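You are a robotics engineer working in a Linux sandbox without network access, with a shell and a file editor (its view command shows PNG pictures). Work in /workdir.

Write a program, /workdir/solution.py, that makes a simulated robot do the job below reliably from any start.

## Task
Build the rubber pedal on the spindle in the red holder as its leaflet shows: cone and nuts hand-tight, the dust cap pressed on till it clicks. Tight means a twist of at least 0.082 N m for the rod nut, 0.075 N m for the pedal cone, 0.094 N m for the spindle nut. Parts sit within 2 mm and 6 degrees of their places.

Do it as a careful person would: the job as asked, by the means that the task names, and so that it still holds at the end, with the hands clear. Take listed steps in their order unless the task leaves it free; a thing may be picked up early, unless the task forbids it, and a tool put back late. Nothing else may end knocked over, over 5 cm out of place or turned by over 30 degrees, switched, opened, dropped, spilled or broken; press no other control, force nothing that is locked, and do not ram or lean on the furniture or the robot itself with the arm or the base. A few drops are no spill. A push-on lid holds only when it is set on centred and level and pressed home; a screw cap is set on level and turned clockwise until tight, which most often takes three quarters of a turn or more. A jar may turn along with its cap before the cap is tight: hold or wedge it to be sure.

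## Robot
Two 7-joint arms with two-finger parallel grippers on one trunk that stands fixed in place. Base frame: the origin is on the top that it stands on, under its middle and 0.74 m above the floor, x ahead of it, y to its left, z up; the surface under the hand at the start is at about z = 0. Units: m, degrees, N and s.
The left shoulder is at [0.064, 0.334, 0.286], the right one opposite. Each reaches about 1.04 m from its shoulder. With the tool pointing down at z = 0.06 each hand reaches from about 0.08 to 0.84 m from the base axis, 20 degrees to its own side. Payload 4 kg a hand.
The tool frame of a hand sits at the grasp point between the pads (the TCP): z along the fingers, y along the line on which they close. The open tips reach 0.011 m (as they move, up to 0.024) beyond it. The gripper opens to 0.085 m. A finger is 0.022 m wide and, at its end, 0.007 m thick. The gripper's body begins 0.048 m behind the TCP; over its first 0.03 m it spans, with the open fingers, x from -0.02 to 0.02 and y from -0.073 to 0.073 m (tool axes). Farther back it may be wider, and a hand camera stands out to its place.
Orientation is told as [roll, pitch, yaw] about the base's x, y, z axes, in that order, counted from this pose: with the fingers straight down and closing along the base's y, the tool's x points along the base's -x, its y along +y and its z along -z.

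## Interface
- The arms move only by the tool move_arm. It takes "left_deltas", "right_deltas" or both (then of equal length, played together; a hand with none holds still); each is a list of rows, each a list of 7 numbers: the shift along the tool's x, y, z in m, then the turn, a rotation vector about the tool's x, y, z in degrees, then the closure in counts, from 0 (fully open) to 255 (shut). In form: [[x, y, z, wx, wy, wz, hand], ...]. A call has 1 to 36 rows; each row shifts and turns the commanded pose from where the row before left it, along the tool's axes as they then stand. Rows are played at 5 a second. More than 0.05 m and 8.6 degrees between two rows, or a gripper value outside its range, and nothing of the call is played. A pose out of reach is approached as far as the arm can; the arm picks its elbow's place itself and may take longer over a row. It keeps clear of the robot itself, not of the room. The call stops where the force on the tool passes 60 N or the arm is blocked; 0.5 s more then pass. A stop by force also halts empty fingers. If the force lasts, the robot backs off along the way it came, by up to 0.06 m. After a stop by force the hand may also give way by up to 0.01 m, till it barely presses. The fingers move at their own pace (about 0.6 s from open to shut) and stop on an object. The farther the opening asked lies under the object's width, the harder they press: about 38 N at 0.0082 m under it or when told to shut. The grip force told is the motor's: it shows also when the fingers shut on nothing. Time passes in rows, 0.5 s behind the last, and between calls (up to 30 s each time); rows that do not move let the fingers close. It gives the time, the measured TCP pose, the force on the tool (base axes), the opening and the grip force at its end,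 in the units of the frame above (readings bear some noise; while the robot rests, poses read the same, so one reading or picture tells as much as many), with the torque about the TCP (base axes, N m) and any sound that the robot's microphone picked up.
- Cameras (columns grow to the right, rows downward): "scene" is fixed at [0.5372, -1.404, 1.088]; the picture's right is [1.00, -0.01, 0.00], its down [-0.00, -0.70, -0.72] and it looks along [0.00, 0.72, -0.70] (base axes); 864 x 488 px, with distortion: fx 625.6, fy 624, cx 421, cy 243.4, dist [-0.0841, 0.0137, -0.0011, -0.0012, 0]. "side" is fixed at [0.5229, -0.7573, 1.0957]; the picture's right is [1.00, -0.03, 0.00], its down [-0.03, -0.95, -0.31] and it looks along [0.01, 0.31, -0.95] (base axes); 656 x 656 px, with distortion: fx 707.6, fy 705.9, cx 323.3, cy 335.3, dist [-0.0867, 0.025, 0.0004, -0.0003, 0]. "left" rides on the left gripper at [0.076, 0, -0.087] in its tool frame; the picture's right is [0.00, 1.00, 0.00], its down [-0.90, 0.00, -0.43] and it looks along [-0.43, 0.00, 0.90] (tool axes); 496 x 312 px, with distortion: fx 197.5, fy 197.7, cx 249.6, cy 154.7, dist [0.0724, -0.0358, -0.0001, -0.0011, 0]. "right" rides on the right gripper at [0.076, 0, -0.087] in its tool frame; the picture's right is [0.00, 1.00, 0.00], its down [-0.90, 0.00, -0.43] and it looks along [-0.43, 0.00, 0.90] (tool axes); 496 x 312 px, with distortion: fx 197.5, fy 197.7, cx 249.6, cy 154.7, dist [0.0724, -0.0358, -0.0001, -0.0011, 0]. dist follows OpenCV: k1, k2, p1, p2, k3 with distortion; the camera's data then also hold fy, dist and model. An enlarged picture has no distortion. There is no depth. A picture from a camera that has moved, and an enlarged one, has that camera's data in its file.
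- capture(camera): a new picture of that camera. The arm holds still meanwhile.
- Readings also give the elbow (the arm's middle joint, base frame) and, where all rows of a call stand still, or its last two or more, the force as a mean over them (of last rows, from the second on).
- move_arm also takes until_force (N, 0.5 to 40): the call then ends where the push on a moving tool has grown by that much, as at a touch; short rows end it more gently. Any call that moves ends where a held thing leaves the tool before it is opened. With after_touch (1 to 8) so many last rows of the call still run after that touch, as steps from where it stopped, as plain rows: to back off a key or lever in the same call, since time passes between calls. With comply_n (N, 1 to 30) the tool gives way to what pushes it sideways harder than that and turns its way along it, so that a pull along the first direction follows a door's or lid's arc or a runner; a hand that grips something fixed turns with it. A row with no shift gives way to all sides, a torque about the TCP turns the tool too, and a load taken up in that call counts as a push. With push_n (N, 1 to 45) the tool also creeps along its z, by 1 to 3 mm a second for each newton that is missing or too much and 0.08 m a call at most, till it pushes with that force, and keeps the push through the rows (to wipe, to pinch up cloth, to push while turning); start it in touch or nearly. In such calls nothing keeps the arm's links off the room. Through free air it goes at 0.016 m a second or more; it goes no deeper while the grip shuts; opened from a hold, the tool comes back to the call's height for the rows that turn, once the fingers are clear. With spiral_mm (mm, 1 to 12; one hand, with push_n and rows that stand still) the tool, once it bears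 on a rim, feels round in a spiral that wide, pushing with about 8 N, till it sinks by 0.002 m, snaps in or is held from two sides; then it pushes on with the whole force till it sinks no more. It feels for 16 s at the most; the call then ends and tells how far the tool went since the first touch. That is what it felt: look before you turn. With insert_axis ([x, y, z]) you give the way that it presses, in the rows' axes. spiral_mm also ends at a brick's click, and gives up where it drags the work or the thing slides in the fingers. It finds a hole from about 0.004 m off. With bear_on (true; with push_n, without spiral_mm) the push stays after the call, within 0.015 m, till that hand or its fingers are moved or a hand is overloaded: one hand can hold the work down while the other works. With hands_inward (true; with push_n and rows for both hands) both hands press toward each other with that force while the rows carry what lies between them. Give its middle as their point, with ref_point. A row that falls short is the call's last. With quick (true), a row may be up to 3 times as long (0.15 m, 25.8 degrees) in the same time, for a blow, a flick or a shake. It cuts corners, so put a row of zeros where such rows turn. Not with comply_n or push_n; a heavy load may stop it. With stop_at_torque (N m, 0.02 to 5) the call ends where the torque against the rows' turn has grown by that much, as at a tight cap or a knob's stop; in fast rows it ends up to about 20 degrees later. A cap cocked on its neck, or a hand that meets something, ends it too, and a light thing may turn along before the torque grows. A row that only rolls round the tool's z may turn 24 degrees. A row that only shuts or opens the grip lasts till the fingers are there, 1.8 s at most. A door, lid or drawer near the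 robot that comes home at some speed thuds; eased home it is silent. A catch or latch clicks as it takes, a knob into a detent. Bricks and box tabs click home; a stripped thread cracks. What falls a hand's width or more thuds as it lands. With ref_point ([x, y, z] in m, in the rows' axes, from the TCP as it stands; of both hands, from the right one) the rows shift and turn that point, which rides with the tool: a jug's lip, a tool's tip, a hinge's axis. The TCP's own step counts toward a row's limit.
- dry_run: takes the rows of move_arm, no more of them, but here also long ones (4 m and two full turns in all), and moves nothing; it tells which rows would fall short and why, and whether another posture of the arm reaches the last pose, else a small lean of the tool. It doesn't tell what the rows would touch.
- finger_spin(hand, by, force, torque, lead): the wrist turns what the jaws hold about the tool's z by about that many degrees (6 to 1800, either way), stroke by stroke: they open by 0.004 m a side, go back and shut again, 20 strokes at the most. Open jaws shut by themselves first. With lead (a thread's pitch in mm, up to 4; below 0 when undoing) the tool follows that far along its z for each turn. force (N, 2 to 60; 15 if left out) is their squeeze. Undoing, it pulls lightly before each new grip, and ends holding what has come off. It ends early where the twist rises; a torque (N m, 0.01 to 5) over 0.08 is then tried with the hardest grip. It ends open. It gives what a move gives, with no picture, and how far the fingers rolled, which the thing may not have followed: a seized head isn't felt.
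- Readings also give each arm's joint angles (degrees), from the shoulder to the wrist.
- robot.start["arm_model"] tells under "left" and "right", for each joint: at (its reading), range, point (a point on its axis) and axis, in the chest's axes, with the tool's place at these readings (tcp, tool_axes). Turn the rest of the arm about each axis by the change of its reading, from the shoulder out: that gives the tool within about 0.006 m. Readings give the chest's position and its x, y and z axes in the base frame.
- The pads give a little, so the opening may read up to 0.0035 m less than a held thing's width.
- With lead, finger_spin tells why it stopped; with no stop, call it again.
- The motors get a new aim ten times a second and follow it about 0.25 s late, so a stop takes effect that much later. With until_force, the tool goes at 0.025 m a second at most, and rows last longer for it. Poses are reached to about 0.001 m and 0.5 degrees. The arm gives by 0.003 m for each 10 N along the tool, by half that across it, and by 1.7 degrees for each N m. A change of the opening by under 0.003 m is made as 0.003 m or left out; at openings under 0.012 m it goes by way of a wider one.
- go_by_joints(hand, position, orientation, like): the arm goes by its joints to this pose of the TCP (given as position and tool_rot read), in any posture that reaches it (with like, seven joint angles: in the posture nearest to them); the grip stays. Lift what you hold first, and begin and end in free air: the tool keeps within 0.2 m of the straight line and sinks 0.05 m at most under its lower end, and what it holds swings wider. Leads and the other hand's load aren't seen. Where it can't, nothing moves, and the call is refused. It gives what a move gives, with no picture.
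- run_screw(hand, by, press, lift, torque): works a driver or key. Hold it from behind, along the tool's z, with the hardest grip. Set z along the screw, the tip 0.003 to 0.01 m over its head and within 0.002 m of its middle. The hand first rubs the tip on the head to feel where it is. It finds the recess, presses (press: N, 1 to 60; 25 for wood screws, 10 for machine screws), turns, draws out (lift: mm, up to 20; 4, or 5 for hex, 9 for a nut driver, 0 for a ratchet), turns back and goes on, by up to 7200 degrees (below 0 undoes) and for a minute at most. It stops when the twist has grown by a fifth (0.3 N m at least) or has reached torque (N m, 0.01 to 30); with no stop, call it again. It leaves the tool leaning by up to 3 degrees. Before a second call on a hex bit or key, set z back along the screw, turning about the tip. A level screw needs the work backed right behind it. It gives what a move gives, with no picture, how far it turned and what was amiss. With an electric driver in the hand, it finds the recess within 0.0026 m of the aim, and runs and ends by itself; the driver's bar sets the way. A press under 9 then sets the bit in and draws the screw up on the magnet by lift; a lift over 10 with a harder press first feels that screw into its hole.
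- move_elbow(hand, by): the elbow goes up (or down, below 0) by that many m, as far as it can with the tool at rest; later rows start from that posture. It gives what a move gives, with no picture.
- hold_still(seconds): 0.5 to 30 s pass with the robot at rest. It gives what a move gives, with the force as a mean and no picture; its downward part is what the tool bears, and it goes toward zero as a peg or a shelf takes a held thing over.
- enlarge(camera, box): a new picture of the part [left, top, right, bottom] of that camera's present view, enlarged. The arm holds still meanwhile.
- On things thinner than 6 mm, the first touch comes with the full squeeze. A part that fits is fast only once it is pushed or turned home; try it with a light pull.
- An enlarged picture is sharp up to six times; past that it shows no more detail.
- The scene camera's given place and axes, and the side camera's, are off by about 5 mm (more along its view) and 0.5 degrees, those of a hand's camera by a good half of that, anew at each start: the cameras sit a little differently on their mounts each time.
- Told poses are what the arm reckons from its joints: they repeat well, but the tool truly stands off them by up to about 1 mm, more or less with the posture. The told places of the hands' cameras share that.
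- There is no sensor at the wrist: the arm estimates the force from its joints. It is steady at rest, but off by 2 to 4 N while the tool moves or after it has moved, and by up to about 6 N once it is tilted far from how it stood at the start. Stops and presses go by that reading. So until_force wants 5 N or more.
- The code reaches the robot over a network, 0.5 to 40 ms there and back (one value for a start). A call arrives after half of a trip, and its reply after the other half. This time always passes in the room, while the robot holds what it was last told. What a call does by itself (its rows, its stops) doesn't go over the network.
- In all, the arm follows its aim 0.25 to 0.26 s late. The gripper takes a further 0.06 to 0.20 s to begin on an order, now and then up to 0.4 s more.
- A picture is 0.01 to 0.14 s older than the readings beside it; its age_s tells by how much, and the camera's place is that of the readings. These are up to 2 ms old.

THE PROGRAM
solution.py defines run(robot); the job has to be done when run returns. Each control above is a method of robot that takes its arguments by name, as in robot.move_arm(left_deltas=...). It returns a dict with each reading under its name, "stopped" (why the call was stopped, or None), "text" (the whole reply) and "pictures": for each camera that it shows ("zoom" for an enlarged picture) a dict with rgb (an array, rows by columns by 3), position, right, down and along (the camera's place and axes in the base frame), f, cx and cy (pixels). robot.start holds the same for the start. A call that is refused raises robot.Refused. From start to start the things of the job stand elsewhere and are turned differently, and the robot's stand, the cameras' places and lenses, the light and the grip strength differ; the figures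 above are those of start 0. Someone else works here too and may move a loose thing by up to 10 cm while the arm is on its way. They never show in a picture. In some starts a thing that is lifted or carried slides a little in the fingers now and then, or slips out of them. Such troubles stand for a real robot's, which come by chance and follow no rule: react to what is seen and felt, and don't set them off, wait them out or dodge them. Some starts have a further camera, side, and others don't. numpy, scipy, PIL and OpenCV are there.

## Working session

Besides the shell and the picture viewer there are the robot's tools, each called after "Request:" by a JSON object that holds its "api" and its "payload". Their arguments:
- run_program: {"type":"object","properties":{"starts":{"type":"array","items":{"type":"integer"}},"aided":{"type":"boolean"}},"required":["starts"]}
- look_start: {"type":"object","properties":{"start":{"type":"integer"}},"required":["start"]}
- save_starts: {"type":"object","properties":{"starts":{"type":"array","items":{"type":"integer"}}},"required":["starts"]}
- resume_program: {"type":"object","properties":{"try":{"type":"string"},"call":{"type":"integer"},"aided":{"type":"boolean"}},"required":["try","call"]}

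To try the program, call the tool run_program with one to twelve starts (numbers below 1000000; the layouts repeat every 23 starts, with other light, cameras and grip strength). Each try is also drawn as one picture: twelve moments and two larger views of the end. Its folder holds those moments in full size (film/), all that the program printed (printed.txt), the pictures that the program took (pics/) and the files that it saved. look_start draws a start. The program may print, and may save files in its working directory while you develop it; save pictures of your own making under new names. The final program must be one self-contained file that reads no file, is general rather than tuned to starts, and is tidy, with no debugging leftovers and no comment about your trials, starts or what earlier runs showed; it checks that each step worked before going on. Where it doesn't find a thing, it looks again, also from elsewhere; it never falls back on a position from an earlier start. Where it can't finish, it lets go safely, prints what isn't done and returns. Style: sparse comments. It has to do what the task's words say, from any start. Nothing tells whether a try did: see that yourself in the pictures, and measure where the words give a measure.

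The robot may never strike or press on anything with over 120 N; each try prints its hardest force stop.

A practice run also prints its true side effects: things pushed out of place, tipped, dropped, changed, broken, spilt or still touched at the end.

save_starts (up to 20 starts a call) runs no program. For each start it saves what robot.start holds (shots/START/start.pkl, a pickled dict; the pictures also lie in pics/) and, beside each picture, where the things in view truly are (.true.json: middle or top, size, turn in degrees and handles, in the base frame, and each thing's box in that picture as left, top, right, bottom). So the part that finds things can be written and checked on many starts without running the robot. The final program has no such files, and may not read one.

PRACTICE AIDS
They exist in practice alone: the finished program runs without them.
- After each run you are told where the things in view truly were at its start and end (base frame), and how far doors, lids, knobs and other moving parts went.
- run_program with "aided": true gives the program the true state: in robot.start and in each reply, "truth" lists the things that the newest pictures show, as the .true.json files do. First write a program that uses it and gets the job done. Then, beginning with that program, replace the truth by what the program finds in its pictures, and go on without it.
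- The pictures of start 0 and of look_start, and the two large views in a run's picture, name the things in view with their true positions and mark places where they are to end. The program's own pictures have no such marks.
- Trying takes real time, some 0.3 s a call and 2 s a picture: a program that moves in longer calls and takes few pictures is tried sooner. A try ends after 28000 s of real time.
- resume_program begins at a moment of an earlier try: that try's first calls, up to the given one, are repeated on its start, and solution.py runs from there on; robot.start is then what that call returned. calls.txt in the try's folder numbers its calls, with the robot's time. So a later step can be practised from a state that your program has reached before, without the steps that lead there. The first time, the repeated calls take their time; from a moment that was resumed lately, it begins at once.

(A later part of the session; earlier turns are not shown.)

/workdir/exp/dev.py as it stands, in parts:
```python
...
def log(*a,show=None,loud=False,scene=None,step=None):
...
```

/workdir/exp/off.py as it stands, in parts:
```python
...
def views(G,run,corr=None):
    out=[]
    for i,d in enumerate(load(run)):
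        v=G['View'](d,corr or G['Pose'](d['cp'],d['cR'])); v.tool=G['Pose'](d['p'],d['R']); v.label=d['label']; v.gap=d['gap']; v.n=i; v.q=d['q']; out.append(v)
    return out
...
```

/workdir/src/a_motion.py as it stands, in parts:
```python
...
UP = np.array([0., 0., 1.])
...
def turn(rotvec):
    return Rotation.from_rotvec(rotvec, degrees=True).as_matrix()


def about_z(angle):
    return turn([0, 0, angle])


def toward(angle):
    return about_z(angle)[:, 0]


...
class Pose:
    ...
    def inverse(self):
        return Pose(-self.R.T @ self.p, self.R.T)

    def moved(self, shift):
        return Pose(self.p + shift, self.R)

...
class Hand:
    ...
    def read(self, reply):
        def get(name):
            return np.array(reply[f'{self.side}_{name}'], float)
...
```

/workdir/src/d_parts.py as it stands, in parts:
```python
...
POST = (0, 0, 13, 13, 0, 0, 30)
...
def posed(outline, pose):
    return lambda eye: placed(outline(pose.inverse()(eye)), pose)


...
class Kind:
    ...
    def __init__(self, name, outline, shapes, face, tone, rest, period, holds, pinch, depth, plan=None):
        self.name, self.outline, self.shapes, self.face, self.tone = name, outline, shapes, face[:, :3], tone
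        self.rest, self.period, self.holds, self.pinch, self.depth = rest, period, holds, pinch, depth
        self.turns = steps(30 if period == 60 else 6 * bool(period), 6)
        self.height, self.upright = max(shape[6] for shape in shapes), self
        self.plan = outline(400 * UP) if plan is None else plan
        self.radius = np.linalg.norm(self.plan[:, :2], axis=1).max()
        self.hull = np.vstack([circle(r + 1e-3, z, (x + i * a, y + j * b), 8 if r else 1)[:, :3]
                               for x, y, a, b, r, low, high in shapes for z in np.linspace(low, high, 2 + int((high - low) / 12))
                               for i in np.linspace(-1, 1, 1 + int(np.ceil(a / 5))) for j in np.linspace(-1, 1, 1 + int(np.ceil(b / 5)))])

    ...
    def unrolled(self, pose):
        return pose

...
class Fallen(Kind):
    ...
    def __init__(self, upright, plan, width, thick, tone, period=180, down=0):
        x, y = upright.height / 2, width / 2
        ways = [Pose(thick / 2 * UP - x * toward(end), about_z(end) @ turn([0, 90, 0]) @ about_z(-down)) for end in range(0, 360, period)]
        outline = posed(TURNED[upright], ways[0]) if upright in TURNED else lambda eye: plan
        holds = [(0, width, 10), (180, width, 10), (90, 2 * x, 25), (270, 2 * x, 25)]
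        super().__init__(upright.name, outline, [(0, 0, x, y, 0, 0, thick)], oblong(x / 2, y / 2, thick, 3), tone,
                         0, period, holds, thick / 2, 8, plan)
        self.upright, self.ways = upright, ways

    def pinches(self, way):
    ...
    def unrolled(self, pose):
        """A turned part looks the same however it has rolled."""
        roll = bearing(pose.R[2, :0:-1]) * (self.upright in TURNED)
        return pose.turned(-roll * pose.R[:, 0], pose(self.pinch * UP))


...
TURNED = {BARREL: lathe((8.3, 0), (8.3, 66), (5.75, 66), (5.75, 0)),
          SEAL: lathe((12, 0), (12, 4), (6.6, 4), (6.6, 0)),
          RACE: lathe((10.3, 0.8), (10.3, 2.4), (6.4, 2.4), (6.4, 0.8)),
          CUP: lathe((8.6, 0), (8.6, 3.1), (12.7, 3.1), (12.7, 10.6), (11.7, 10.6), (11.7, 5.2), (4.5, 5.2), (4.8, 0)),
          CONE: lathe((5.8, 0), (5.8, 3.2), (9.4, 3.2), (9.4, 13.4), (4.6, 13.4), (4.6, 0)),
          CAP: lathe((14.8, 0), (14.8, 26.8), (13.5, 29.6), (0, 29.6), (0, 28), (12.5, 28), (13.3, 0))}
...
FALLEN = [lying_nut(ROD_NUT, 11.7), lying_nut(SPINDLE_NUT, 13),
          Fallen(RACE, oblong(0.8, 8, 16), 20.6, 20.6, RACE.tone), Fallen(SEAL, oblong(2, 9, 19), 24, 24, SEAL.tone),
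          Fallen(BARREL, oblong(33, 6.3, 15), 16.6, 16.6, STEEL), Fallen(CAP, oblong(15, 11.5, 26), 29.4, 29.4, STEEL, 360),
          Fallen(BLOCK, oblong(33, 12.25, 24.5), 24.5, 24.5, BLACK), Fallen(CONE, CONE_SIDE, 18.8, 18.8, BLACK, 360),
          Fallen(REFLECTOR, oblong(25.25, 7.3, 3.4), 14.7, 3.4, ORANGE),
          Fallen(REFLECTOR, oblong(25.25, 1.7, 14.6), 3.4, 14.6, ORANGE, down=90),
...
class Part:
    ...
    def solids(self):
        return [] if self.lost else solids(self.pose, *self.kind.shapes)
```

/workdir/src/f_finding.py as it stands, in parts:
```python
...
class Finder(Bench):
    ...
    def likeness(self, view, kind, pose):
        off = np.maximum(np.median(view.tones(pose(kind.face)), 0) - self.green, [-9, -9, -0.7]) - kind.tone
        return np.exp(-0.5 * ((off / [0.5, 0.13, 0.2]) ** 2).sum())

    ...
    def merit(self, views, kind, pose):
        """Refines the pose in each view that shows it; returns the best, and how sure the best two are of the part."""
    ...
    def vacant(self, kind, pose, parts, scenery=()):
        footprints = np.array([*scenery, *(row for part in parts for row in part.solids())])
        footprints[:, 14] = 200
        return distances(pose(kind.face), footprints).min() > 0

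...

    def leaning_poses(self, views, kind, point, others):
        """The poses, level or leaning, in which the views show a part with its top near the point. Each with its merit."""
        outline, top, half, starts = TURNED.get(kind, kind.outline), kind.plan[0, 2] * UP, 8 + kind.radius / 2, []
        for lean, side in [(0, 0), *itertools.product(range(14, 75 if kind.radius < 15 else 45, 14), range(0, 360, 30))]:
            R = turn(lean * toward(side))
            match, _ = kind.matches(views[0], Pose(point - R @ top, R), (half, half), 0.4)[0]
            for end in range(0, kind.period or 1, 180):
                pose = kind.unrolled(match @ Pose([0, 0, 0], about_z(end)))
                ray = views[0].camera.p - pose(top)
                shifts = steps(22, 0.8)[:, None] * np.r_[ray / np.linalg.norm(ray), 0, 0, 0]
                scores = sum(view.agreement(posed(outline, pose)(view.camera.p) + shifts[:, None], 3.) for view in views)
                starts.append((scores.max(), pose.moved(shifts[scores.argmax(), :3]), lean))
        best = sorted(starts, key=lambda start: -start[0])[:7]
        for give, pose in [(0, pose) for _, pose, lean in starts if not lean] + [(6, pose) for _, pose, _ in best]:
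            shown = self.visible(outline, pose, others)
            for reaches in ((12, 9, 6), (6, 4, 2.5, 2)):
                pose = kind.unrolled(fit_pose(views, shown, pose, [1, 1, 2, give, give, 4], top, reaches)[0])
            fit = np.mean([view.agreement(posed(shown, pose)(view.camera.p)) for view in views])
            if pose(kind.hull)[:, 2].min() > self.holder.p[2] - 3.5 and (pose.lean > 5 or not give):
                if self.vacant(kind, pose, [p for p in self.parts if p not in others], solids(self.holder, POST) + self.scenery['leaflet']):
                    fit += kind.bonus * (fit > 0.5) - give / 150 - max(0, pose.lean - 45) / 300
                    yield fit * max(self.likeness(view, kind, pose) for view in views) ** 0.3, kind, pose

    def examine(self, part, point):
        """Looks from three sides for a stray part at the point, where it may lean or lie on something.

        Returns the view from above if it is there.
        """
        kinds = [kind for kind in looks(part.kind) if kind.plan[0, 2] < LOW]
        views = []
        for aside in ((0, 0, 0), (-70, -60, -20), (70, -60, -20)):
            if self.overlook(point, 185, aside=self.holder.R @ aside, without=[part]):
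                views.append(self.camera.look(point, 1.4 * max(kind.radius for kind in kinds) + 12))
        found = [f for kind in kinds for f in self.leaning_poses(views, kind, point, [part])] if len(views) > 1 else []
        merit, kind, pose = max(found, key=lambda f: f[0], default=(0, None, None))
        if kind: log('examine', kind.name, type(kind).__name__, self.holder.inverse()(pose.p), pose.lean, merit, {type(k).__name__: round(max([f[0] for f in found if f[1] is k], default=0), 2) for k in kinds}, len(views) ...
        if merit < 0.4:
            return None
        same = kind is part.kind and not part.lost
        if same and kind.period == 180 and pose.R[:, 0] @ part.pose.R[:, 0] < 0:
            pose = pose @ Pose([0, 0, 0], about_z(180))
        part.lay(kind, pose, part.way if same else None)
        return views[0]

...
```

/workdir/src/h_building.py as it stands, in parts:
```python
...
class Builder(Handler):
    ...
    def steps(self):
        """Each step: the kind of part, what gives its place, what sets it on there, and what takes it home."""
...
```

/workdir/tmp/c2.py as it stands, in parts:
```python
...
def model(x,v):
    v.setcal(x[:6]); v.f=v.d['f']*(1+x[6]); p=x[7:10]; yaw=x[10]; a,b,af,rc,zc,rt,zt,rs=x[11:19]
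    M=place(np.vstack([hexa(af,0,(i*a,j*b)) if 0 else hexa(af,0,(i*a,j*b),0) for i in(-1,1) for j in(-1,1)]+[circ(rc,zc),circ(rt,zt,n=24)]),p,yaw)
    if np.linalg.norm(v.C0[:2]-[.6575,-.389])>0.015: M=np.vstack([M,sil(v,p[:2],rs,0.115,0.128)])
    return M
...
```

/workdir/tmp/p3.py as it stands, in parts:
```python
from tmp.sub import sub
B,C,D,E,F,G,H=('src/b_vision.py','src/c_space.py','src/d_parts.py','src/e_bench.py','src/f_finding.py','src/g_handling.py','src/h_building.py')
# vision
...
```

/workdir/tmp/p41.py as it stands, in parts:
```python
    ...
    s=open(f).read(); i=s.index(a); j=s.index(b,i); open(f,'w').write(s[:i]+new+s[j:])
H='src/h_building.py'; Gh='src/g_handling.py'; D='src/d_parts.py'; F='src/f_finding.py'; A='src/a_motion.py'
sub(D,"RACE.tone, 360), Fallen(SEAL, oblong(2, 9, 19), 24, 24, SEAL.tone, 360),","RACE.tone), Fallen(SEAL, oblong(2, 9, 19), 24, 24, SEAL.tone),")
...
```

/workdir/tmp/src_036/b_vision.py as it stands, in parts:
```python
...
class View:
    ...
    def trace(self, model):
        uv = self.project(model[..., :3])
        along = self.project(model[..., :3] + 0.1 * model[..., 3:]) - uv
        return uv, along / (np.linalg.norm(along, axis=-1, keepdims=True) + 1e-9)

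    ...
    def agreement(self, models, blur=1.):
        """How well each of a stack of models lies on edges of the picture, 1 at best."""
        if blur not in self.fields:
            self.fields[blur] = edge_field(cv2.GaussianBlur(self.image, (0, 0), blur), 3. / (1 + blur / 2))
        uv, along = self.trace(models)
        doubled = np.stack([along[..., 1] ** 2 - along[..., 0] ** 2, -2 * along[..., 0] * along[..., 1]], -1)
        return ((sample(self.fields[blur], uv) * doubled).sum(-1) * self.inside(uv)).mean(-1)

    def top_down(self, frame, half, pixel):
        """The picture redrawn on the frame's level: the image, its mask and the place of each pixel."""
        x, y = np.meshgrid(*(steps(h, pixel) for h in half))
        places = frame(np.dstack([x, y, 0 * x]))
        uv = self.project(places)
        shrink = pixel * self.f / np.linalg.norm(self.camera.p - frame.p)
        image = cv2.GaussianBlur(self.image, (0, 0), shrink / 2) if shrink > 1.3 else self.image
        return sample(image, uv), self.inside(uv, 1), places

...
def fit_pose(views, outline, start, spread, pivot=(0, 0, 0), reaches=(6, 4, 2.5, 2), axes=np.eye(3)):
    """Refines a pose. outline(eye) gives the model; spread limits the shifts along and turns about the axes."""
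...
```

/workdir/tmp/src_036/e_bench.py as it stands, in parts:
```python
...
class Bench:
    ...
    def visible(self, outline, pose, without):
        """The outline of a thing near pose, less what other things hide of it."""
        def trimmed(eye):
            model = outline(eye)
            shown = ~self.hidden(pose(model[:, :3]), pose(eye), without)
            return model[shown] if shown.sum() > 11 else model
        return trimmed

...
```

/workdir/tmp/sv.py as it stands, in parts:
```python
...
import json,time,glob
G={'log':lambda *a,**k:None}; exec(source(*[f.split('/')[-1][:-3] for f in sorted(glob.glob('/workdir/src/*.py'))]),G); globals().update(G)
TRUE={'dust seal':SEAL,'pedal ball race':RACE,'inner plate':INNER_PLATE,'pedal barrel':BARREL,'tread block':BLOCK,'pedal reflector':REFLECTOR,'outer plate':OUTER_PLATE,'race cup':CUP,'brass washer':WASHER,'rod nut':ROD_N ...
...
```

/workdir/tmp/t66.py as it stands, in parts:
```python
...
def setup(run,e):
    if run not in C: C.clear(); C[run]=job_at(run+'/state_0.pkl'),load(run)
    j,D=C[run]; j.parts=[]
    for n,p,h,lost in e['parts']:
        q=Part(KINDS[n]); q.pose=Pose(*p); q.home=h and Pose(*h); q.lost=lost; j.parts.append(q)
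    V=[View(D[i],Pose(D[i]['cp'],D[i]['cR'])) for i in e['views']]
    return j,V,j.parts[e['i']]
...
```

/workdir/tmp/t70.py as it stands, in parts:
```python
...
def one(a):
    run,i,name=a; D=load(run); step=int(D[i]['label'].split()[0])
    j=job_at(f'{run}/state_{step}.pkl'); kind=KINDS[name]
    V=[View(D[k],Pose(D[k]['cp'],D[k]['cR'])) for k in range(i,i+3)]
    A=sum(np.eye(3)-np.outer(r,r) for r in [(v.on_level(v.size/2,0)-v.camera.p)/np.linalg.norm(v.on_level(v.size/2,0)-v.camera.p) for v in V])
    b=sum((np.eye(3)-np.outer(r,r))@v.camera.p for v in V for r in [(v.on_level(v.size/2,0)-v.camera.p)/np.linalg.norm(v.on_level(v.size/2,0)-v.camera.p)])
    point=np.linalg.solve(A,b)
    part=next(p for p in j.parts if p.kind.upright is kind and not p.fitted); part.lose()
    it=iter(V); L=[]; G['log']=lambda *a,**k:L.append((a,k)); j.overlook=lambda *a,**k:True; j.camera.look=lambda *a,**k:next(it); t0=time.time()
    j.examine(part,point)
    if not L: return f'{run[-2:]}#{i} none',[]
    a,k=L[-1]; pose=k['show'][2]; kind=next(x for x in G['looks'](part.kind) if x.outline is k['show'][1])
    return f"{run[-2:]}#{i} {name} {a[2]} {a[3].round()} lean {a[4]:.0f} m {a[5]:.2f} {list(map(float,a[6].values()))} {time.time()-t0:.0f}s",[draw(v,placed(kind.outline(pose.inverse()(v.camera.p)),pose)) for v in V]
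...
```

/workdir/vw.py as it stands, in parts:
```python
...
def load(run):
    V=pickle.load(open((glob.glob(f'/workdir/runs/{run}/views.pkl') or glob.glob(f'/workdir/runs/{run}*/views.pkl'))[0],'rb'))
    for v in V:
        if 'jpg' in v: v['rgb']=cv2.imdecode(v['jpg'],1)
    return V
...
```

View /workdir/tmp/m1.png

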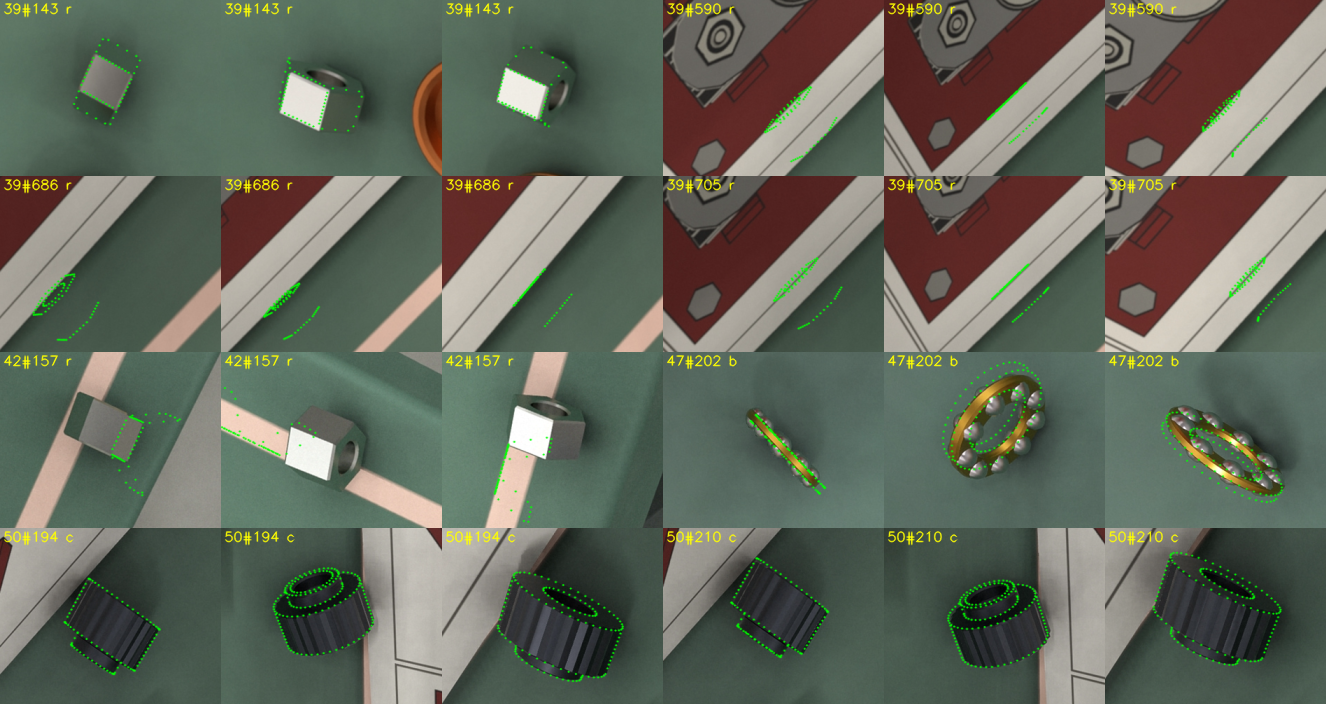

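```bash
cd /workdir && cat > tmp/p42.py <<'EOF'
from tmp.sub import sub
def between(f,a,b,new):
    s=open(f).read(); i=s.index(a); j=s.index(b,i); open(f,'w').write(s[:i]+new+s[j:])
H='src/h_building.py'; Gh='src/g_handling.py'; D='src/d_parts.py'; F='src/f_finding.py'; B='src/b_vision.py'
between(F,'    def leaning_poses(self','    def examine(self','''    def leaning_poses(self, views, kind, point, others):
        """The poses, level or leaning, in which the views show a part with its top near the point. Each with its merit."""
        outline, top, half, starts = TURNED.get(kind, kind.outline), kind.plan[0, 2] * UP, 8 + kind.radius / 2, []
        leans = itertools.product(views[:1], range(14, 75 if kind.radius < 15 and kind not in FALLEN else 45, 14), range(0, 360, 30))
        for view, lean, side in [*((view, 0, 0) for view in views), *leans]:
            R = turn(lean * toward(side))
            matches = kind.matches(view, Pose(point - R @ top, R), (half, half), 0.4, 1 if lean else 2)
            for (match, _), end in itertools.product(matches, range(0, kind.period or 1, 180)):
                pose = kind.unrolled(match @ Pose([0, 0, 0], about_z(end)))
                ray = view.camera.p - pose(top)
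                shifts = steps(22, 0.8)[:, None] * np.r_[ray / np.linalg.norm(ray), 0, 0, 0]
                scores = sum(other.agreement(posed(outline, pose)(other.camera.p) + shifts[:, None], 3.) for other in views)
                starts.append((scores.max(), pose.moved(shifts[scores.argmax(), :3]), lean))
        starts.sort(key=lambda start: -start[0])
        for give, pose in [(0, pose) for _, pose, lean in starts if not lean][:3] + [(6, pose) for _, pose, _ in starts[:7]]:
            shown = self.visible(outline, pose, others)
            for reaches in ((12, 9, 6), (6, 4, 2.5, 2)):
                pose = kind.unrolled(fit_pose(views, shown, pose, [1, 1, 2, give, give, 4], top, reaches)[0])
            fit = np.mean([view.even_agreement(posed(shown, pose)(view.camera.p)) for view in views])
            if DEBUG: log('  cand', type(kind).__name__, give, self.holder.inverse()(pose.p), pose.lean, fit, [round(self.likeness(view, kind, pose), 2) for view in views])
            if pose(kind.hull)[:, 2].min() > self.holder.p[2] - 3.5 and (pose.lean > 5 or not give):
                if self.vacant(kind, pose, [p for p in self.parts if p not in others], solids(self.holder, POST) + self.scenery['leaflet']):
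                    fit += kind.bonus * (fit > 0.5) - give / 150
                    yield fit * max(self.likeness(view, kind, pose) for view in views) ** 0.3, kind, pose

''')
sub(B,'''    def top_down(self''','''    def even_agreement(self, model):
        """The edges along the model's main direction count as much as all others, so that a mere line earns little."""
        along = self.trace(model)[1]
        main = np.abs(along @ np.linalg.eigh(along.T @ along)[1][:, 1]) > 0.75
        return sum(self.agreement(model[group]) for group in (main, ~main) if group.sum() > 3) / 2

    def top_down(self''')
EOF
PYTHONPATH=. python3 tmp/p42.py && sed -i "s/^G={'log':lambda \*a,\*\*k:None}/G={'log':lambda *a,**k:None,'DEBUG':True}/" tmp/sv.py && sed -i "s/    if not L: return f/    if os.environ.get('V'): print('\\\\n'.join(' '.join(f'{x:.2f}' if isinstance(x,float) else str(x) for x in a) for a,k in L))\n    L=[l for l in L if l[0][0]=='examine']\n    if not L: return f/" tmp/t70.py && OMP_NUM_THREADS=1 timeout 570 ./py tmp/t70.py 035_start39:143,590,705,686,555,727,683 035_start50:194,210,256;  V=1 OMP_NUM_THREADS=1 timeout 570 ./py tmp/t70.py 035_start42:157 035_start47:202
```

```text
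39#143 rod nut Fallen [ 199. -131.    0.] lean 0 m 0.60 [0.22, 0.6] 3s
39#555 rod nut Fallen [181. 197.  40.] lean 62 m 0.36 [0.32, 0.36] 3s
39#590 rod nut Fallen [175. 198.  39.] lean 56 m 0.40 [0.33, 0.4] 3s
39#683 rod nut Kind [172. 166.  22.] lean 74 m 0.26 [0.26, 0.25] 3s
39#686 rod nut Fallen [199. 172.   8.] lean 0 m 0.29 [0.24, 0.29] 3s
39#705 rod nut Kind [178. 163.   9.] lean 76 m 0.30 [0.3, 0.25] 3s
39#727 rod nut Kind [184. 166.  21.] lean 74 m 0.28 [0.28, 0.24] 3s
50#194 cone Fallen [ 87. 124.  -1.] lean 0 m 0.59 [0.25, 0.59, 0.25] 7s
50#210 cone Fallen [ 88. 124.   0.] lean 0 m 0.59 [0.27, 0.59, 0.24] 7s
50#256 cone Fallen [ 91. 112.  -1.] lean 0 m 0.63 [0.24, 0.63, 0.22] 8s
  cand Kind 0 [ -17.2  -226.21    0.44] 0.00 0.19 [np.float64(0.79), np.float64(0.71), np.float64(0.63)]
  cand Kind 0 [ -19.3 -227.1   -8.8] 0.00 0.18 [np.float64(0.82), np.float64(0.11), np.float64(0.43)]
  cand Kind 0 [ -16.33 -225.36    2.89] 0.00 0.16 [np.float64(0.77), np.float64(0.93), np.float64(0.61)]
  cand Kind 6 [ -18.84 -223.5     1.33] 26.40 0.31 [np.float64(0.79), np.float64(0.68), np.float64(0.62)]
  cand Kind 6 [ -19.24 -223.55    1.67] 27.52 0.29 [np.float64(0.79), np.float64(0.68), np.float64(0.62)]
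  cand Kind 6 [ -18.88 -223.53    1.29] 26.04 0.31 [np.float64(0.79), np.float64(0.68), np.float64(0.62)]
  cand Kind 6 [ -18.33 -223.46    1.45] 26.07 0.30 [np.float64(0.79), np.float64(0.67), np.float64(0.62)]
  cand Kind 6 [ -18.33 -223.52    1.31] 25.26 0.30 [np.float64(0.8), np.float64(0.67), np.float64(0.63)]
  cand Kind 6 [ -20.66 -223.67    1.65] 35.80 0.24 [np.float64(0.81), np.float64(0.97), np.float64(0.75)]
  cand Kind 6 [ -18.24 -223.53    1.24] 25.70 0.28 [np.float64(0.81), np.float64(0.69), np.float64(0.73)]
  cand Fallen 0 [ -18.23 -224.98   -0.8 ] 0.00 0.67 [np.float64(0.83), np.float64(0.6), np.float64(0.55)]
  cand Fallen 0 [ -18.23 -224.98   -0.8 ] 0.00 0.67 [np.float64(0.83), np.float64(0.6), np.float64(0.55)]
  cand Fallen 0 [ -18.2  -221.53   -8.94] 0.00 0.28 [np.float64(0.82), np.float64(0.68), np.float64(0.98)]
  cand Fallen 6 [ -18.25 -225.04   -0.81] 0.47 0.67 [np.float64(0.83), np.float64(0.6), np.float64(0.54)]
  cand Fallen 6 [ -18.25 -225.04   -0.81] 0.48 0.67 [np.float64(0.83), np.float64(0.6), np.float64(0.54)]
  cand Fallen 6 [ -18.39 -220.63    1.83] 55.71 0.71 [np.float64(0.79), np.float64(0.67), np.float64(0.63)]
  cand Fallen 6 [ -18.72 -230.07    8.81] 8.05 0.28 [np.float64(0.84), np.float64(0.88), np.float64(0.87)]
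  cand Fallen 6 [ -20.33 -230.23    9.11] 14.34 0.26 [np.float64(0.84), np.float64(0.89), np.float64(0.87)]
  cand Fallen 6 [ -18.73 -230.03    8.74] 8.03 0.29 [np.float64(0.84), np.float64(0.88), np.float64(0.88)]
  cand Fallen 6 [ -18.06 -228.98    7.44] 2.30 0.20 [np.float64(0.84), np.float64(0.88), np.float64(0.85)]
examine rod nut Fallen [ -18.23 -224.98   -0.8 ] 0.00 0.64 {'Kind': np.float64(0.25), 'Fallen': np.float64(0.64)} 3
  cand Kind 0 [-86.31 -73.28  -3.17] 0.00 0.13 [np.float64(0.01), np.float64(0.01), np.float64(0.01)]
  cand Kind 0 [-86.73 -76.9    5.21] 0.00 0.08 [np.float64(0.01), np.float64(0.01), np.float64(0.01)]
  cand Kind 0 [-84.82 -71.88  -3.55] 0.00 0.07 [np.float64(0.01), np.float64(0.01), np.float64(0.01)]
  cand Kind 6 [-82.33 -74.64  -0.73] 73.91 0.13 [np.float64(0.08), np.float64(0.01), np.float64(0.0)]
  cand Kind 6 [-87.85 -75.09   8.84] 75.75 0.15 [np.float64(0.01), np.float64(0.23), np.float64(0.01)]
  cand Kind 6 [-86.27 -75.35  10.01] 55.91 0.21 [np.float64(0.01), np.float64(0.3), np.float64(0.01)]
  cand Kind 6 [-85.96 -71.63   5.05] 63.59 0.09 [np.float64(0.01), np.float64(0.01), np.float64(0.06)]
  cand Kind 6 [-86.53 -74.97  10.02] 77.37 0.11 [np.float64(0.01), np.float64(0.01), np.float64(0.16)]
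  cand Kind 6 [-82.01 -73.61   0.33] 42.51 0.10 [np.float64(0.01), np.float64(0.01), np.float64(0.01)]
  cand Kind 6 [-81.92 -69.34  -3.37] 43.98 0.16 [np.float64(0.01), np.float64(0.02), np.float64(0.01)]
  cand Fallen 0 [-87.54 -75.69   3.04] 0.00 0.25 [np.float64(0.5), np.float64(0.16), np.float64(0.01)]
  cand Fallen 0 [-86.85 -76.77   4.16] 0.00 0.25 [np.float64(0.03), np.float64(0.0), np.float64(0.01)]
  cand Fallen 0 [-87.58 -75.61  -5.13] 0.00 0.20 [np.float64(0.38), np.float64(0.05), np.float64(0.34)]
  cand Fallen 6 [-86.98 -74.98   0.56] 0.18 0.47 [np.float64(0.02), np.float64(0.41), np.float64(0.53)]
  cand Fallen 6 [-86.98 -74.98   0.54] 0.18 0.47 [np.float64(0.02), np.float64(0.42), np.float64(0.52)]
  cand Fallen 6 [-87.71 -75.98   2.21] 1.84 0.24 [np.float64(0.49), np.float64(0.09), np.float64(0.02)]
  cand Fallen 6 [-86.91 -76.73   4.22] 0.32 0.24 [np.float64(0.02), np.float64(0.01), np.float64(0.01)]
  cand Fallen 6 [-86.83 -75.01   0.56] 0.24 0.48 [np.float64(0.02), np.float64(0.38), np.float64(0.55)]
  cand Fallen 6 [-87.68 -75.69  -5.1 ] 0.45 0.20 [np.float64(0.4), np.float64(0.04), np.float64(0.26)]
  cand Fallen 6 [-87.42 -76.02   1.67] 3.05 0.27 [np.float64(0.24), np.float64(0.03), np.float64(0.14)]
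examine ball race Fallen [-87.54 -75.69   3.04] 0.00 0.20 {'Kind': np.float64(0.12), 'Fallen': np.float64(0.2)} 3
42#157 rod nut Fallen [ -18. -225.   -1.] lean 0 m 0.64 [0.25, 0.64] 3s
47#202 ball race Fallen [-88. -76.   3.] lean 0 m 0.20 [0.12, 0.2] 3s
```

```bash
cd /workdir && cat > tmp/p43.py <<'EOF'
from tmp.sub import sub
def between(f,a,b,new):
    s=open(f).read(); i=s.index(a); j=s.index(b,i); open(f,'w').write(s[:i]+new+s[j:])
H='src/h_building.py'; Gh='src/g_handling.py'; D='src/d_parts.py'; F='src/f_finding.py'; B='src/b_vision.py'
between(F,'    def leaning_poses(self','    def examine(self','''    def rough_poses(self, views, kind, point):
        """Where the part may lie with its top near the point: the best few level poses, and the best of any lean."""
        outline, top, half, starts = TURNED.get(kind, kind.outline), kind.plan[0, 2] * UP, 8 + kind.radius / 2, []
        leans = itertools.product(views[:1], range(14, kind.steepest, 14), range(0, 360, 30))
        for view, lean, side in [*((view, 0, 0) for view in views), *leans]:
            R = turn(lean * toward(side))
            matches = kind.matches(view, Pose(point - R @ top, R), (half, half), 0.4, 1 if lean else 2)
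            for (match, _), end in itertools.product(matches, range(0, kind.period or 1, 180)):
                pose = kind.unrolled(match @ Pose([0, 0, 0], about_z(end)))
                ray = view.camera.p - pose(top)
                shifts = steps(22, 0.8)[:, None] * np.r_[ray / np.linalg.norm(ray), 0, 0, 0]
                scores = sum(other.agreement(posed(outline, pose)(other.camera.p) + shifts[:, None], 3.) for other in views)
                starts.append((scores.max(), pose.moved(shifts[scores.argmax(), :3])))
        poses = [pose for _, pose in sorted(starts, key=lambda start: -start[0])]
        return [pose for pose in poses if pose.lean < 1][:3], poses[:7]

    def leaning_poses(self, views, kind, point, part):
        """The poses, level or leaning, in which the views show the part near the point. Each with its merit."""
        outline, top, others = TURNED.get(kind, kind.outline), kind.plan[0, 2] * UP, [p for p in self.parts if p is not part]
        level, leaning = self.rough_poses(views, kind, point)
        for give, pose in [*((0, pose) for pose in level), *((6, pose) for pose in leaning)]:
            shown = self.visible(outline, pose, [part])
            for reaches in ((12, 9, 6), (6, 4, 2.5, 2)):
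                pose = kind.unrolled(fit_pose(views, shown, pose, [1, 1, 2, give, give, 4], top, reaches)[0])
            if pose.lean < 5:
                pose = Pose(pose(top) - top, about_z(pose.yaw))
            fit = np.mean([view.even_agreement(posed(shown, pose)(view.camera.p)) for view in views])
            if pose(kind.hull)[:, 2].min() > self.holder.p[2] - 3.5 and pose.lean < kind.steepest + 5:
                if self.vacant(kind, pose, others, solids(self.holder, POST) + self.scenery['leaflet']):
                    fit += kind.bonus * (fit > 0.5) - 0.04 * (pose.lean > 5)
                    yield fit * max(self.likeness(view, kind, pose) for view in views) ** 0.3, kind, pose

''')
sub(F,"self.leaning_poses(views, kind, point, [part])","self.leaning_poses(views, kind, point, part)")
sub(D,"""        self.radius = np.linalg.norm(self.plan[:, :2], axis=1).max()
""","""        self.radius = np.linalg.norm(self.plan[:, :2], axis=1).max()
        self.steepest = 75 if self.radius < 15 else 45
""")
sub(D,"        self.upright, self.ways = upright, ways\n","        self.upright, self.ways, self.steepest = upright, ways, 45\n")
EOF
PYTHONPATH=. python3 tmp/p43.py && OMP_NUM_THREADS=1 timeout 570 ./py tmp/t70.py 035_start39:143,590,555 035_start42:157 035_start47:202; time OMP_NUM_THREADS=1 timeout 570 ./py tmp/t66.py "034_start*"
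```

```text
39#143 rod nut Fallen [ 199. -131.    0.] lean 0 m 0.60 [0.22, 0.6] 4s
39#555 rod nut Fallen [179. 198.  35.] lean 48 m 0.32 [0.32, 0.32] 3s
39#590 rod nut Kind [172. 191.  38.] lean 41 m 0.33 [0.33, 0.26] 3s
42#157 rod nut Fallen [ -18. -225.   -1.] lean 0 m 0.64 [0.25, 0.64] 3s
47#202 ball race Fallen [-87. -75.   1.] lean 0 m 0.40 [0.12, 0.4] 4sTraceback (most recent call last):
  File "/workdir/tmp/t66.py", line 35, in <module>
    with Pool(2) as P: R=P.map(one,A,4)
                         ~~~~~^^^^^^^^^
    return self._map_async(func, iterable, mapstar, chunksize).get()
           ~~~~~~~~~~~~~~~~~~~~~~~~~~~~~~~~~~~~~~~~~~~~~~~~~~~~~~~^^
    raise self._value
multiprocessing.pool.MaybeEncodingError: Error sending result: '<multiprocessing.pool.ExceptionWithTraceback object at 0x7fd287336e40>'. Reason: 'PicklingError("Can't pickle <class 'Kind'>: attribute lookup Kind on builtins failed")'

real	3m25.260s
user	6m40.829s
sys	0m0.784s
```

```bash
cd /workdir && sed -i "s/q=Part(KINDS\[n\]); q.pose=Pose(\*p); q.home/q=Part(KINDS['fallen'+str(int(n[6:])+4) if n.startswith('fallen') and run<'037' else n]); q.pose=Pose(*p); q.home/" tmp/t66.py && time OMP_NUM_THREADS=1 timeout 570 ./py tmp/t66.py "034_start*"
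```

```text
24#31 ace cup Fal 0.64 z13 l0 y-30 .21,.64,.14 |t90 d1.0; 24#40 ace cup Kin 0.78 z6 l0 y-4 .78,.23,.49 |t0 d0.4; 24#50 ace cup Kin 0.77 z6 l0 y-4 .77,.04,.45 |t0 d0.3; 24#60 ace cup Inv 0.85 z5 l0 y-2 .54,.16,.85 |t180 d0.8; 24#63 ace cup Fal 0.62 z13 l0 y135 .06,.62,.16 |t90 d1.0; 24#69 ace cup Fal 0.63 z13 l0 y137 .25,.63,.15 |t90 d0.6; 24#78 ace cup Kin 0.79 z6 l0 y-1 .79,.00,.48 |t0 d0.7; 24#93 rod nut Kin 0.91 z4 l0 y-0 .91,.24 |t0 d0.8; 24#107 rod nut Kin 0.88 z4 l0 y24 .88,.27 |t180 d0.9; 24#122 rod nut Kin 0.87 z4 l0 y51 .87,.29; 24#132 rod nut Kin 0.84 z4 l0 y22 .84,.00; 24#154 flector Fal 0.92 z6 l11 y142 ; 24#157 flector Fal 0.94 z7 l12 y142 ; 24#163 flector Fal 0.93 z1 l0 y118 ; 24#173 flector Fal 0.91 z2 l0 y113 ; 24#188 ll race Kin 0.71 z13 l0 y-0 .71,.16; 25#31 cone Fal 0.71 z9 l0 y136 .25,.71,.27 |t90 d0.7; 26#31 ust cap Fal 0.65 z14 l0 y-135 .23,.65,.00; 26#36 ust cap Inv 0.73 z14 l0 y1 .70,.23,.73; 26#58 ust cap Inv 0.79 z14 l0 y-0 .72,.24,.79; 26#77 ust cap Fal 0.65 z18 l19 y-158 .28,.65,.17; 26#84 ust cap Fal 0.63 z17 l16 y-160 .31,.63,.20; 26#97 ust cap Fal 0.62 z14 l0 y-90 .25,.62,.19; 26#154 dle nut Kin 0.90 z3 l0 y17 .90,.00 |t0 d1.8; 26#164 dle nut Kin 0.69 z7 l44 y19 .69,.21 |t43 d1.0; 26#170 dle nut Kin 0.85 z3 l0 y43 .85,.00 |t0 d0.9; 26#185 ll race Kin 0.40 z14 l0 y0 .40,.13 |t0 d42.0; 26#191 ll race none; 27#31 ace cup Fal 0.65 z12 l0 y105 .17,.65,.16 |t90 d1.4; 27#43 ace cup Fal 0.71 z13 l0 y112 .15,.71,.13 |t90 d0.6; 28#34 cone Kin 0.77 z7 l0 y-0 .77,.28,.62 |t0 d0.8; 28#44 cone Kin 0.70 z6 l0 y0 .70,.30,.46 |t0 d0.8; 28#54 cone Fal 0.63 z8 l0 y-174 .31,.63,.28 |t90 d1.1; 28#57 cone Fal 0.71 z9 l0 y-105 .30,.71,.30 |t90 d0.9; 29#31 cone Fal 0.72 z9 l0 y-152 .26,.72,.25 |t90 d0.6; 30#31 ust cap Fal 0.66 z15 l0 y-120 .25,.66,.14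; 30#36 ust cap Inv 0.78 z15 l0 y0 .73,.27,.78; 30#39 ust cap Fal 0.59 z15 l0 y90 .22,.59,.18; 30#59 ust cap Kin 0.71 z15 l0 y-0 .71,.27,.00; 30#78 ll race Kin 0.72 z2 l0 y0 .72,.02 |t180 d0.9; 30#95 ll race Kin 0.49 z8 l32 y-1 .49,.00 |t147 d0.8; 31#31 ace cup Fal 0.69 z14 l0 y-120 .23,.69,.15 |t90 d1.0; 31#43 ace cup Kin 0.82 z7 l0 y-1 .82,.00,.51 |t0 d2.3; 31#60 ace cup Kin 0.76 z7 l10 y-1 .76,.00,.49 |t11 d1.6; 31#73 ace cup Inv 0.88 z4 l0 y1 .55,.11,.88 |t180 d2.3; 31#76 ace cup Fal 0.64 z13 l0 y120 .19,.64,.17 |t90 d1.7; 32#31 ust cap Fal 0.61 z15 l0 y120 .24,.61,.18; 32#36 ust cap Inv 0.76 z15 l0 y-1 .71,.28,.76; 32#39 ust cap Fal 0.53 z14 l0 y-105 .22,.53,.18; 32#52 ust cap Inv 0.77 z15 l0 y3 .68,.25,.77; 32#58 ust cap Fal 0.60 z15 l0 y106 .28,.60,.24; 32#61 ust cap Kin 0.61 z16 l0 y1 .61,.25,.22; 32#71 ust cap Inv 0.67 z22 l0 y-2 .00,.00,.67; 32#89 ust cap Fal 0.60 z14 l0 y-75 .23,.60,.23; 32#92 ust cap Inv 0.74 z15 l0 y0 .72,.31,.74; 32#113 dle nut Kin 0.89 z3 l0 y5 .89,.37 |t0 d1.9; 32#123 dle nut Kin 0.81 z3 l0 y38 .81,.26 |t0 d1.5; 32#138 ace cup Kin 0.79 z6 l0 y4 .79,.00,.50 |t0 d1.5; 32#148 ace cup Kin 0.82 z6 l0 y-6 .82,0.01,.49 |t0 d1.3; 32#171 d block Fal 0.69 z13 l0 y173  |t90 d1.6; 32#176 d block Fal 0.90 z13 l0 y76  |t90 d1.6; 32#192 cone Kin 0.78 z7 l0 y0 .78,.30,.63 |t0 d1.7; 32#202 cone Inv 0.89 z6 l0 y-5 .77,.25,.89 |t180 d2.1; 32#205 cone Fal 0.67 z9 l0 y76 .27,.67,.30 |t90 d1.0; 32#217 cone Fal 0.66 z9 l0 y121 .27,.66,.28 |t90 d1.6; 32#220 cone Kin 0.78 z7 l0 y3 .78,.27,.63 |t0 d1.8; 33#31 ust cap Fal 0.63 z14 l0 y-135 .23,.63,.00; 33#39 ust cap Inv 0.74 z15 l0 y-1 .67,.31,.74; 33#55 ust cap Inv 0.82 z15 l0 y1 .71,.28,.82; 33#71 ust cap Inv 0.76 z15 l0 y-1 .70,.24,.76; 33#107 barrel Fal 0.69 z13 l10 y50  |t80 d1.2; 33#118 barrel Fal 0.68 z14 l11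 y46  |t102 d1.4; 33#121 barrel Fal 0.28 z17 l7 y28  |t101 d19.4; 33#130 barrel Fal 0.15 z12 l0 y39  |t101 d25.8; 33#148 barrel Fal 0.15 z17 l17 y29  |t100 d24.7; 33#154 barrel Fal 0.63 z13 l11 y47  |t100 d0.9; 33#157 barrel Fal 0.10 z18 l14 y30  |t100 d27.2; 33#166 barrel Fal 0.11 z20 l0 y31  |t100 d26.4; 33#181 barrel Fal 0.65 z13 l10 y47  |t99 d1.6; 33#184 barrel Fal 0.20 z24 l0 y49  |t90 d19.5; 33#190 barrel Fal 0.68 z7 l0 y49  |t90 d1.9; 33#199 barrel Fal 0.18 z32 l17 y28  |t90 d33.8; 33#232 barrel Fal 0.67 z7 l0 y49  |t90 d1.2; 33#235 barrel Fal 0.19 z28 l0 y42  |t90 d25.6; 33#259 barrel Fal 0.58 z7 l0 y49  |t90 d2.3; 33#262 barrel Fal 0.12 z16 l0 y50  |t90 d19.7; 33#268 barrel Fal 0.66 z7 l0 y49  |t90 d1.6; 33#271 barrel Fal 0.68 z7 l0 y60  |t90 d2.2; 35#31 ust cap Fal 0.56 z15 l0 y-150 .20,.56,.10; 35#39 ust cap Inv 0.76 z15 l0 y-0 .70,.24,.76; 35#55 ust cap Fal 0.65 z14 l0 y85 .30,.65,.00; 35#73 ust cap Fal 0.50 z14 l0 y102 .23,.50,.16; 35#87 ust cap Inv 0.72 z15 l0 y2 .67,.24,.72; 35#123  washer Kin 0.74 z16 l38 y-3  |t143 d1.7; 35#129  washer Kin 0.91 z11 l0 y-0  |t180 d1.4; 35#150  washer Kin 0.87 z10 l0 y0  |t180 d1.9; 36#31 ace cup Fal 0.64 z14 l0 y-105 .21,.64,.16 |t90 d1.1; 36#43 ace cup Kin 0.82 z7 l0 y3 .82,.11,.51 |t0 d1.5; 36#53 ace cup Inv 0.84 z5 l0 y0 .54,.00,.84 |t180 d1.0; 36#56 ace cup Inv 0.00 z5 l0 y0 .00,.00,.00 |t180 d51.0; 36#86 ace cup Kin 0.00 z26 l0 y0 .00,.00,.00 |t180 d57.3; 36#175 cone Fal 0.00 z11 l0 y-87 .00,.00,.00 |t0 d74.0; 36#181 cone Kin 0.76 z7 l0 y0 .76,.23,.49 |t0 d1.3; 36#191 cone Fal 0.08 z9 l0 y-99 .01,.08,.00 |t180 d239.5; 36#204 cone Inv 0.84 z8 l0 y0 .67,.24,.84 |t180 d1.0
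real	4m58.051s
user	9m46.297s
sys	0m1.027s
```

```bash
cd /workdir && cp src/d_parts.py tmp/d_keep.py && for v in ring disc; do if [ $v = disc ]; then sed -i 's/RACE: lathe((10.3, 0.8), (10.3, 2.4), (6.4, 2.4), (6.4, 0.8))/RACE: lathe((10.3, 0.8), (10.3, 2.4), (0, 2.4), (0, 0.8))/' src/d_parts.py; fi; echo $v; OMP_NUM_THREADS=1 ./py tmp/t66.py "034_start*" "24#188,26#185,30#78,30#95"; OMP_NUM_THREADS=1 ./py tmp/t70.py $(./py - <<'EOF'
from tmp.st import *
for r in ('37','38','40','47','48','50'):
    D=load('035_start'+r); ids=[str(i) for i,d in enumerate(D) if 'examine' in d['label'] and 'ball race' in d['label']][:5]
    print('035_start'+r+':'+','.join(ids),end=' ')
EOF
); done
```

```text
ring
24#188 ll race Kin 0.71 z13 l0 y-0 .71,.16; 26#185 ll race Kin 0.40 z14 l0 y0 .40,.13 |t0 d42.0; 30#78 ll race Kin 0.72 z2 l0 y0 .72,.02 |t180 d0.9; 30#95 ll race Kin 0.49 z8 l32 y-1 .49,.00 |t147 d0.8
37#41 ball race Kind [-169. -133.    1.] lean 0 m 0.63 [0.63, 0.08] 4s
38#151 ball race Kind [-53. -55.   1.] lean 0 m 0.70 [0.7, 0.05] 4s
40#171 ball race Kind [  9. -41.   6.] lean 31 m 0.63 [0.63, 0.01] 5s
40#174 ball race Kind [  8. -41.   6.] lean 30 m 0.60 [0.6, 0.01] 5s
40#177 ball race Kind [  39. -121.    1.] lean 0 m 0.66 [0.66, 0.03] 3s
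47#163 ball race Kind [-208. -108.   10.] lean 0 m 0.35 [0.35, 0.17] 4s
47#176 ball race Kind [-168. -121.   12.] lean 0 m 0.40 [0.4, 0.19] 4s
47#189 ball race Kind [-128. -133.   12.] lean 0 m 0.39 [0.39, 0.14] 4s
47#202 ball race Fallen [-87. -75.   1.] lean 0 m 0.40 [0.12, 0.4] 4s
47#205 ball race Kind [-312.  133.   -3.] lean 0 m 0.14 [0.14, 0.11] 4s
48#221 ball race Kind [-172. -138.   12.] lean 0 m 0.32 [0.32, 0.15] 4s
48#234 ball race Kind [ -23. -186.   11.] lean 0 m 0.14 [0.14, 0.05] 3s
48#240 ball race Fallen [  8. -15.   5.] lean 0 m 0.02 [0.0, 0.02] 5s
48#243 ball race Kind [-124. -143.   17.] lean 55 m 0.38 [0.38, 0.12] 4s
48#246 ball race Kind [-129. -144.   10.] lean 0 m 0.27 [0.27, 0.11] 5s
50#169 ball race Kind [-105.  -88.    1.] lean 0 m 0.68 [0.68, 0.0] 4s
disc
24#188 ll race Kin 0.71 z13 l0 y-0 .71,.13; 26#185 ll race Kin 0.34 z10 l19 y1 .34,.11 |t0 d44.1; 30#78 ll race Kin 0.64 z2 l0 y-0 .64,.09 |t180 d0.8; 30#95 ll race Kin 0.53 z8 l32 y-1 .53,.00 |t147 d0.9
37#41 ball race Kind [-169. -133.    1.] lean 0 m 0.60 [0.6, 0.11] 3s
38#151 ball race Kind [-54. -55.   1.] lean 0 m 0.68 [0.68, 0.07] 3s
40#171 ball race Kind [  9. -41.   6.] lean 31 m 0.63 [0.63, 0.0] 4s
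40#174 ball race Kind [  8. -41.   6.] lean 29 m 0.61 [0.61, 0.0] 4s
40#177 ball race Kind [  40. -121.    1.] lean 0 m 0.66 [0.66, 0.0] 3s
47#163 ball race Kind [-208. -108.   11.] lean 0 m 0.31 [0.31, 0.13] 4s
47#176 ball race Kind [-168. -121.   12.] lean 0 m 0.37 [0.37, 0.21] 4s
47#189 ball race Kind [-128. -132.   10.] lean 0 m 0.36 [0.36, 0.13] 4s
47#202 ball race Fallen [-87. -75.   1.] lean 0 m 0.42 [0.09, 0.42] 3s
47#205 ball race Kind [-312.  133.   -2.] lean 0 m 0.22 [0.22, 0.0] 3s
48#221 ball race Kind [-171. -138.   10.] lean 0 m 0.28 [0.28, 0.24] 4s
48#234 ball race Kind [ -26. -176.   -2.] lean 0 m 0.18 [0.18, 0.07] 3s
48#240 ball race Fallen [  5. -12.   1.] lean 7 m 0.02 [0.0, 0.02] 4s
48#243 ball race Kind [-124. -143.   17.] lean 55 m 0.45 [0.45, 0.1] 4s
48#246 ball race Kind [-128. -142.   12.] lean 14 m 0.27 [0.27, 0.21] 4s
50#169 ball race Kind [-105.  -88.    0.] lean 0 m 0.65 [0.65, 0.0] 3s
```

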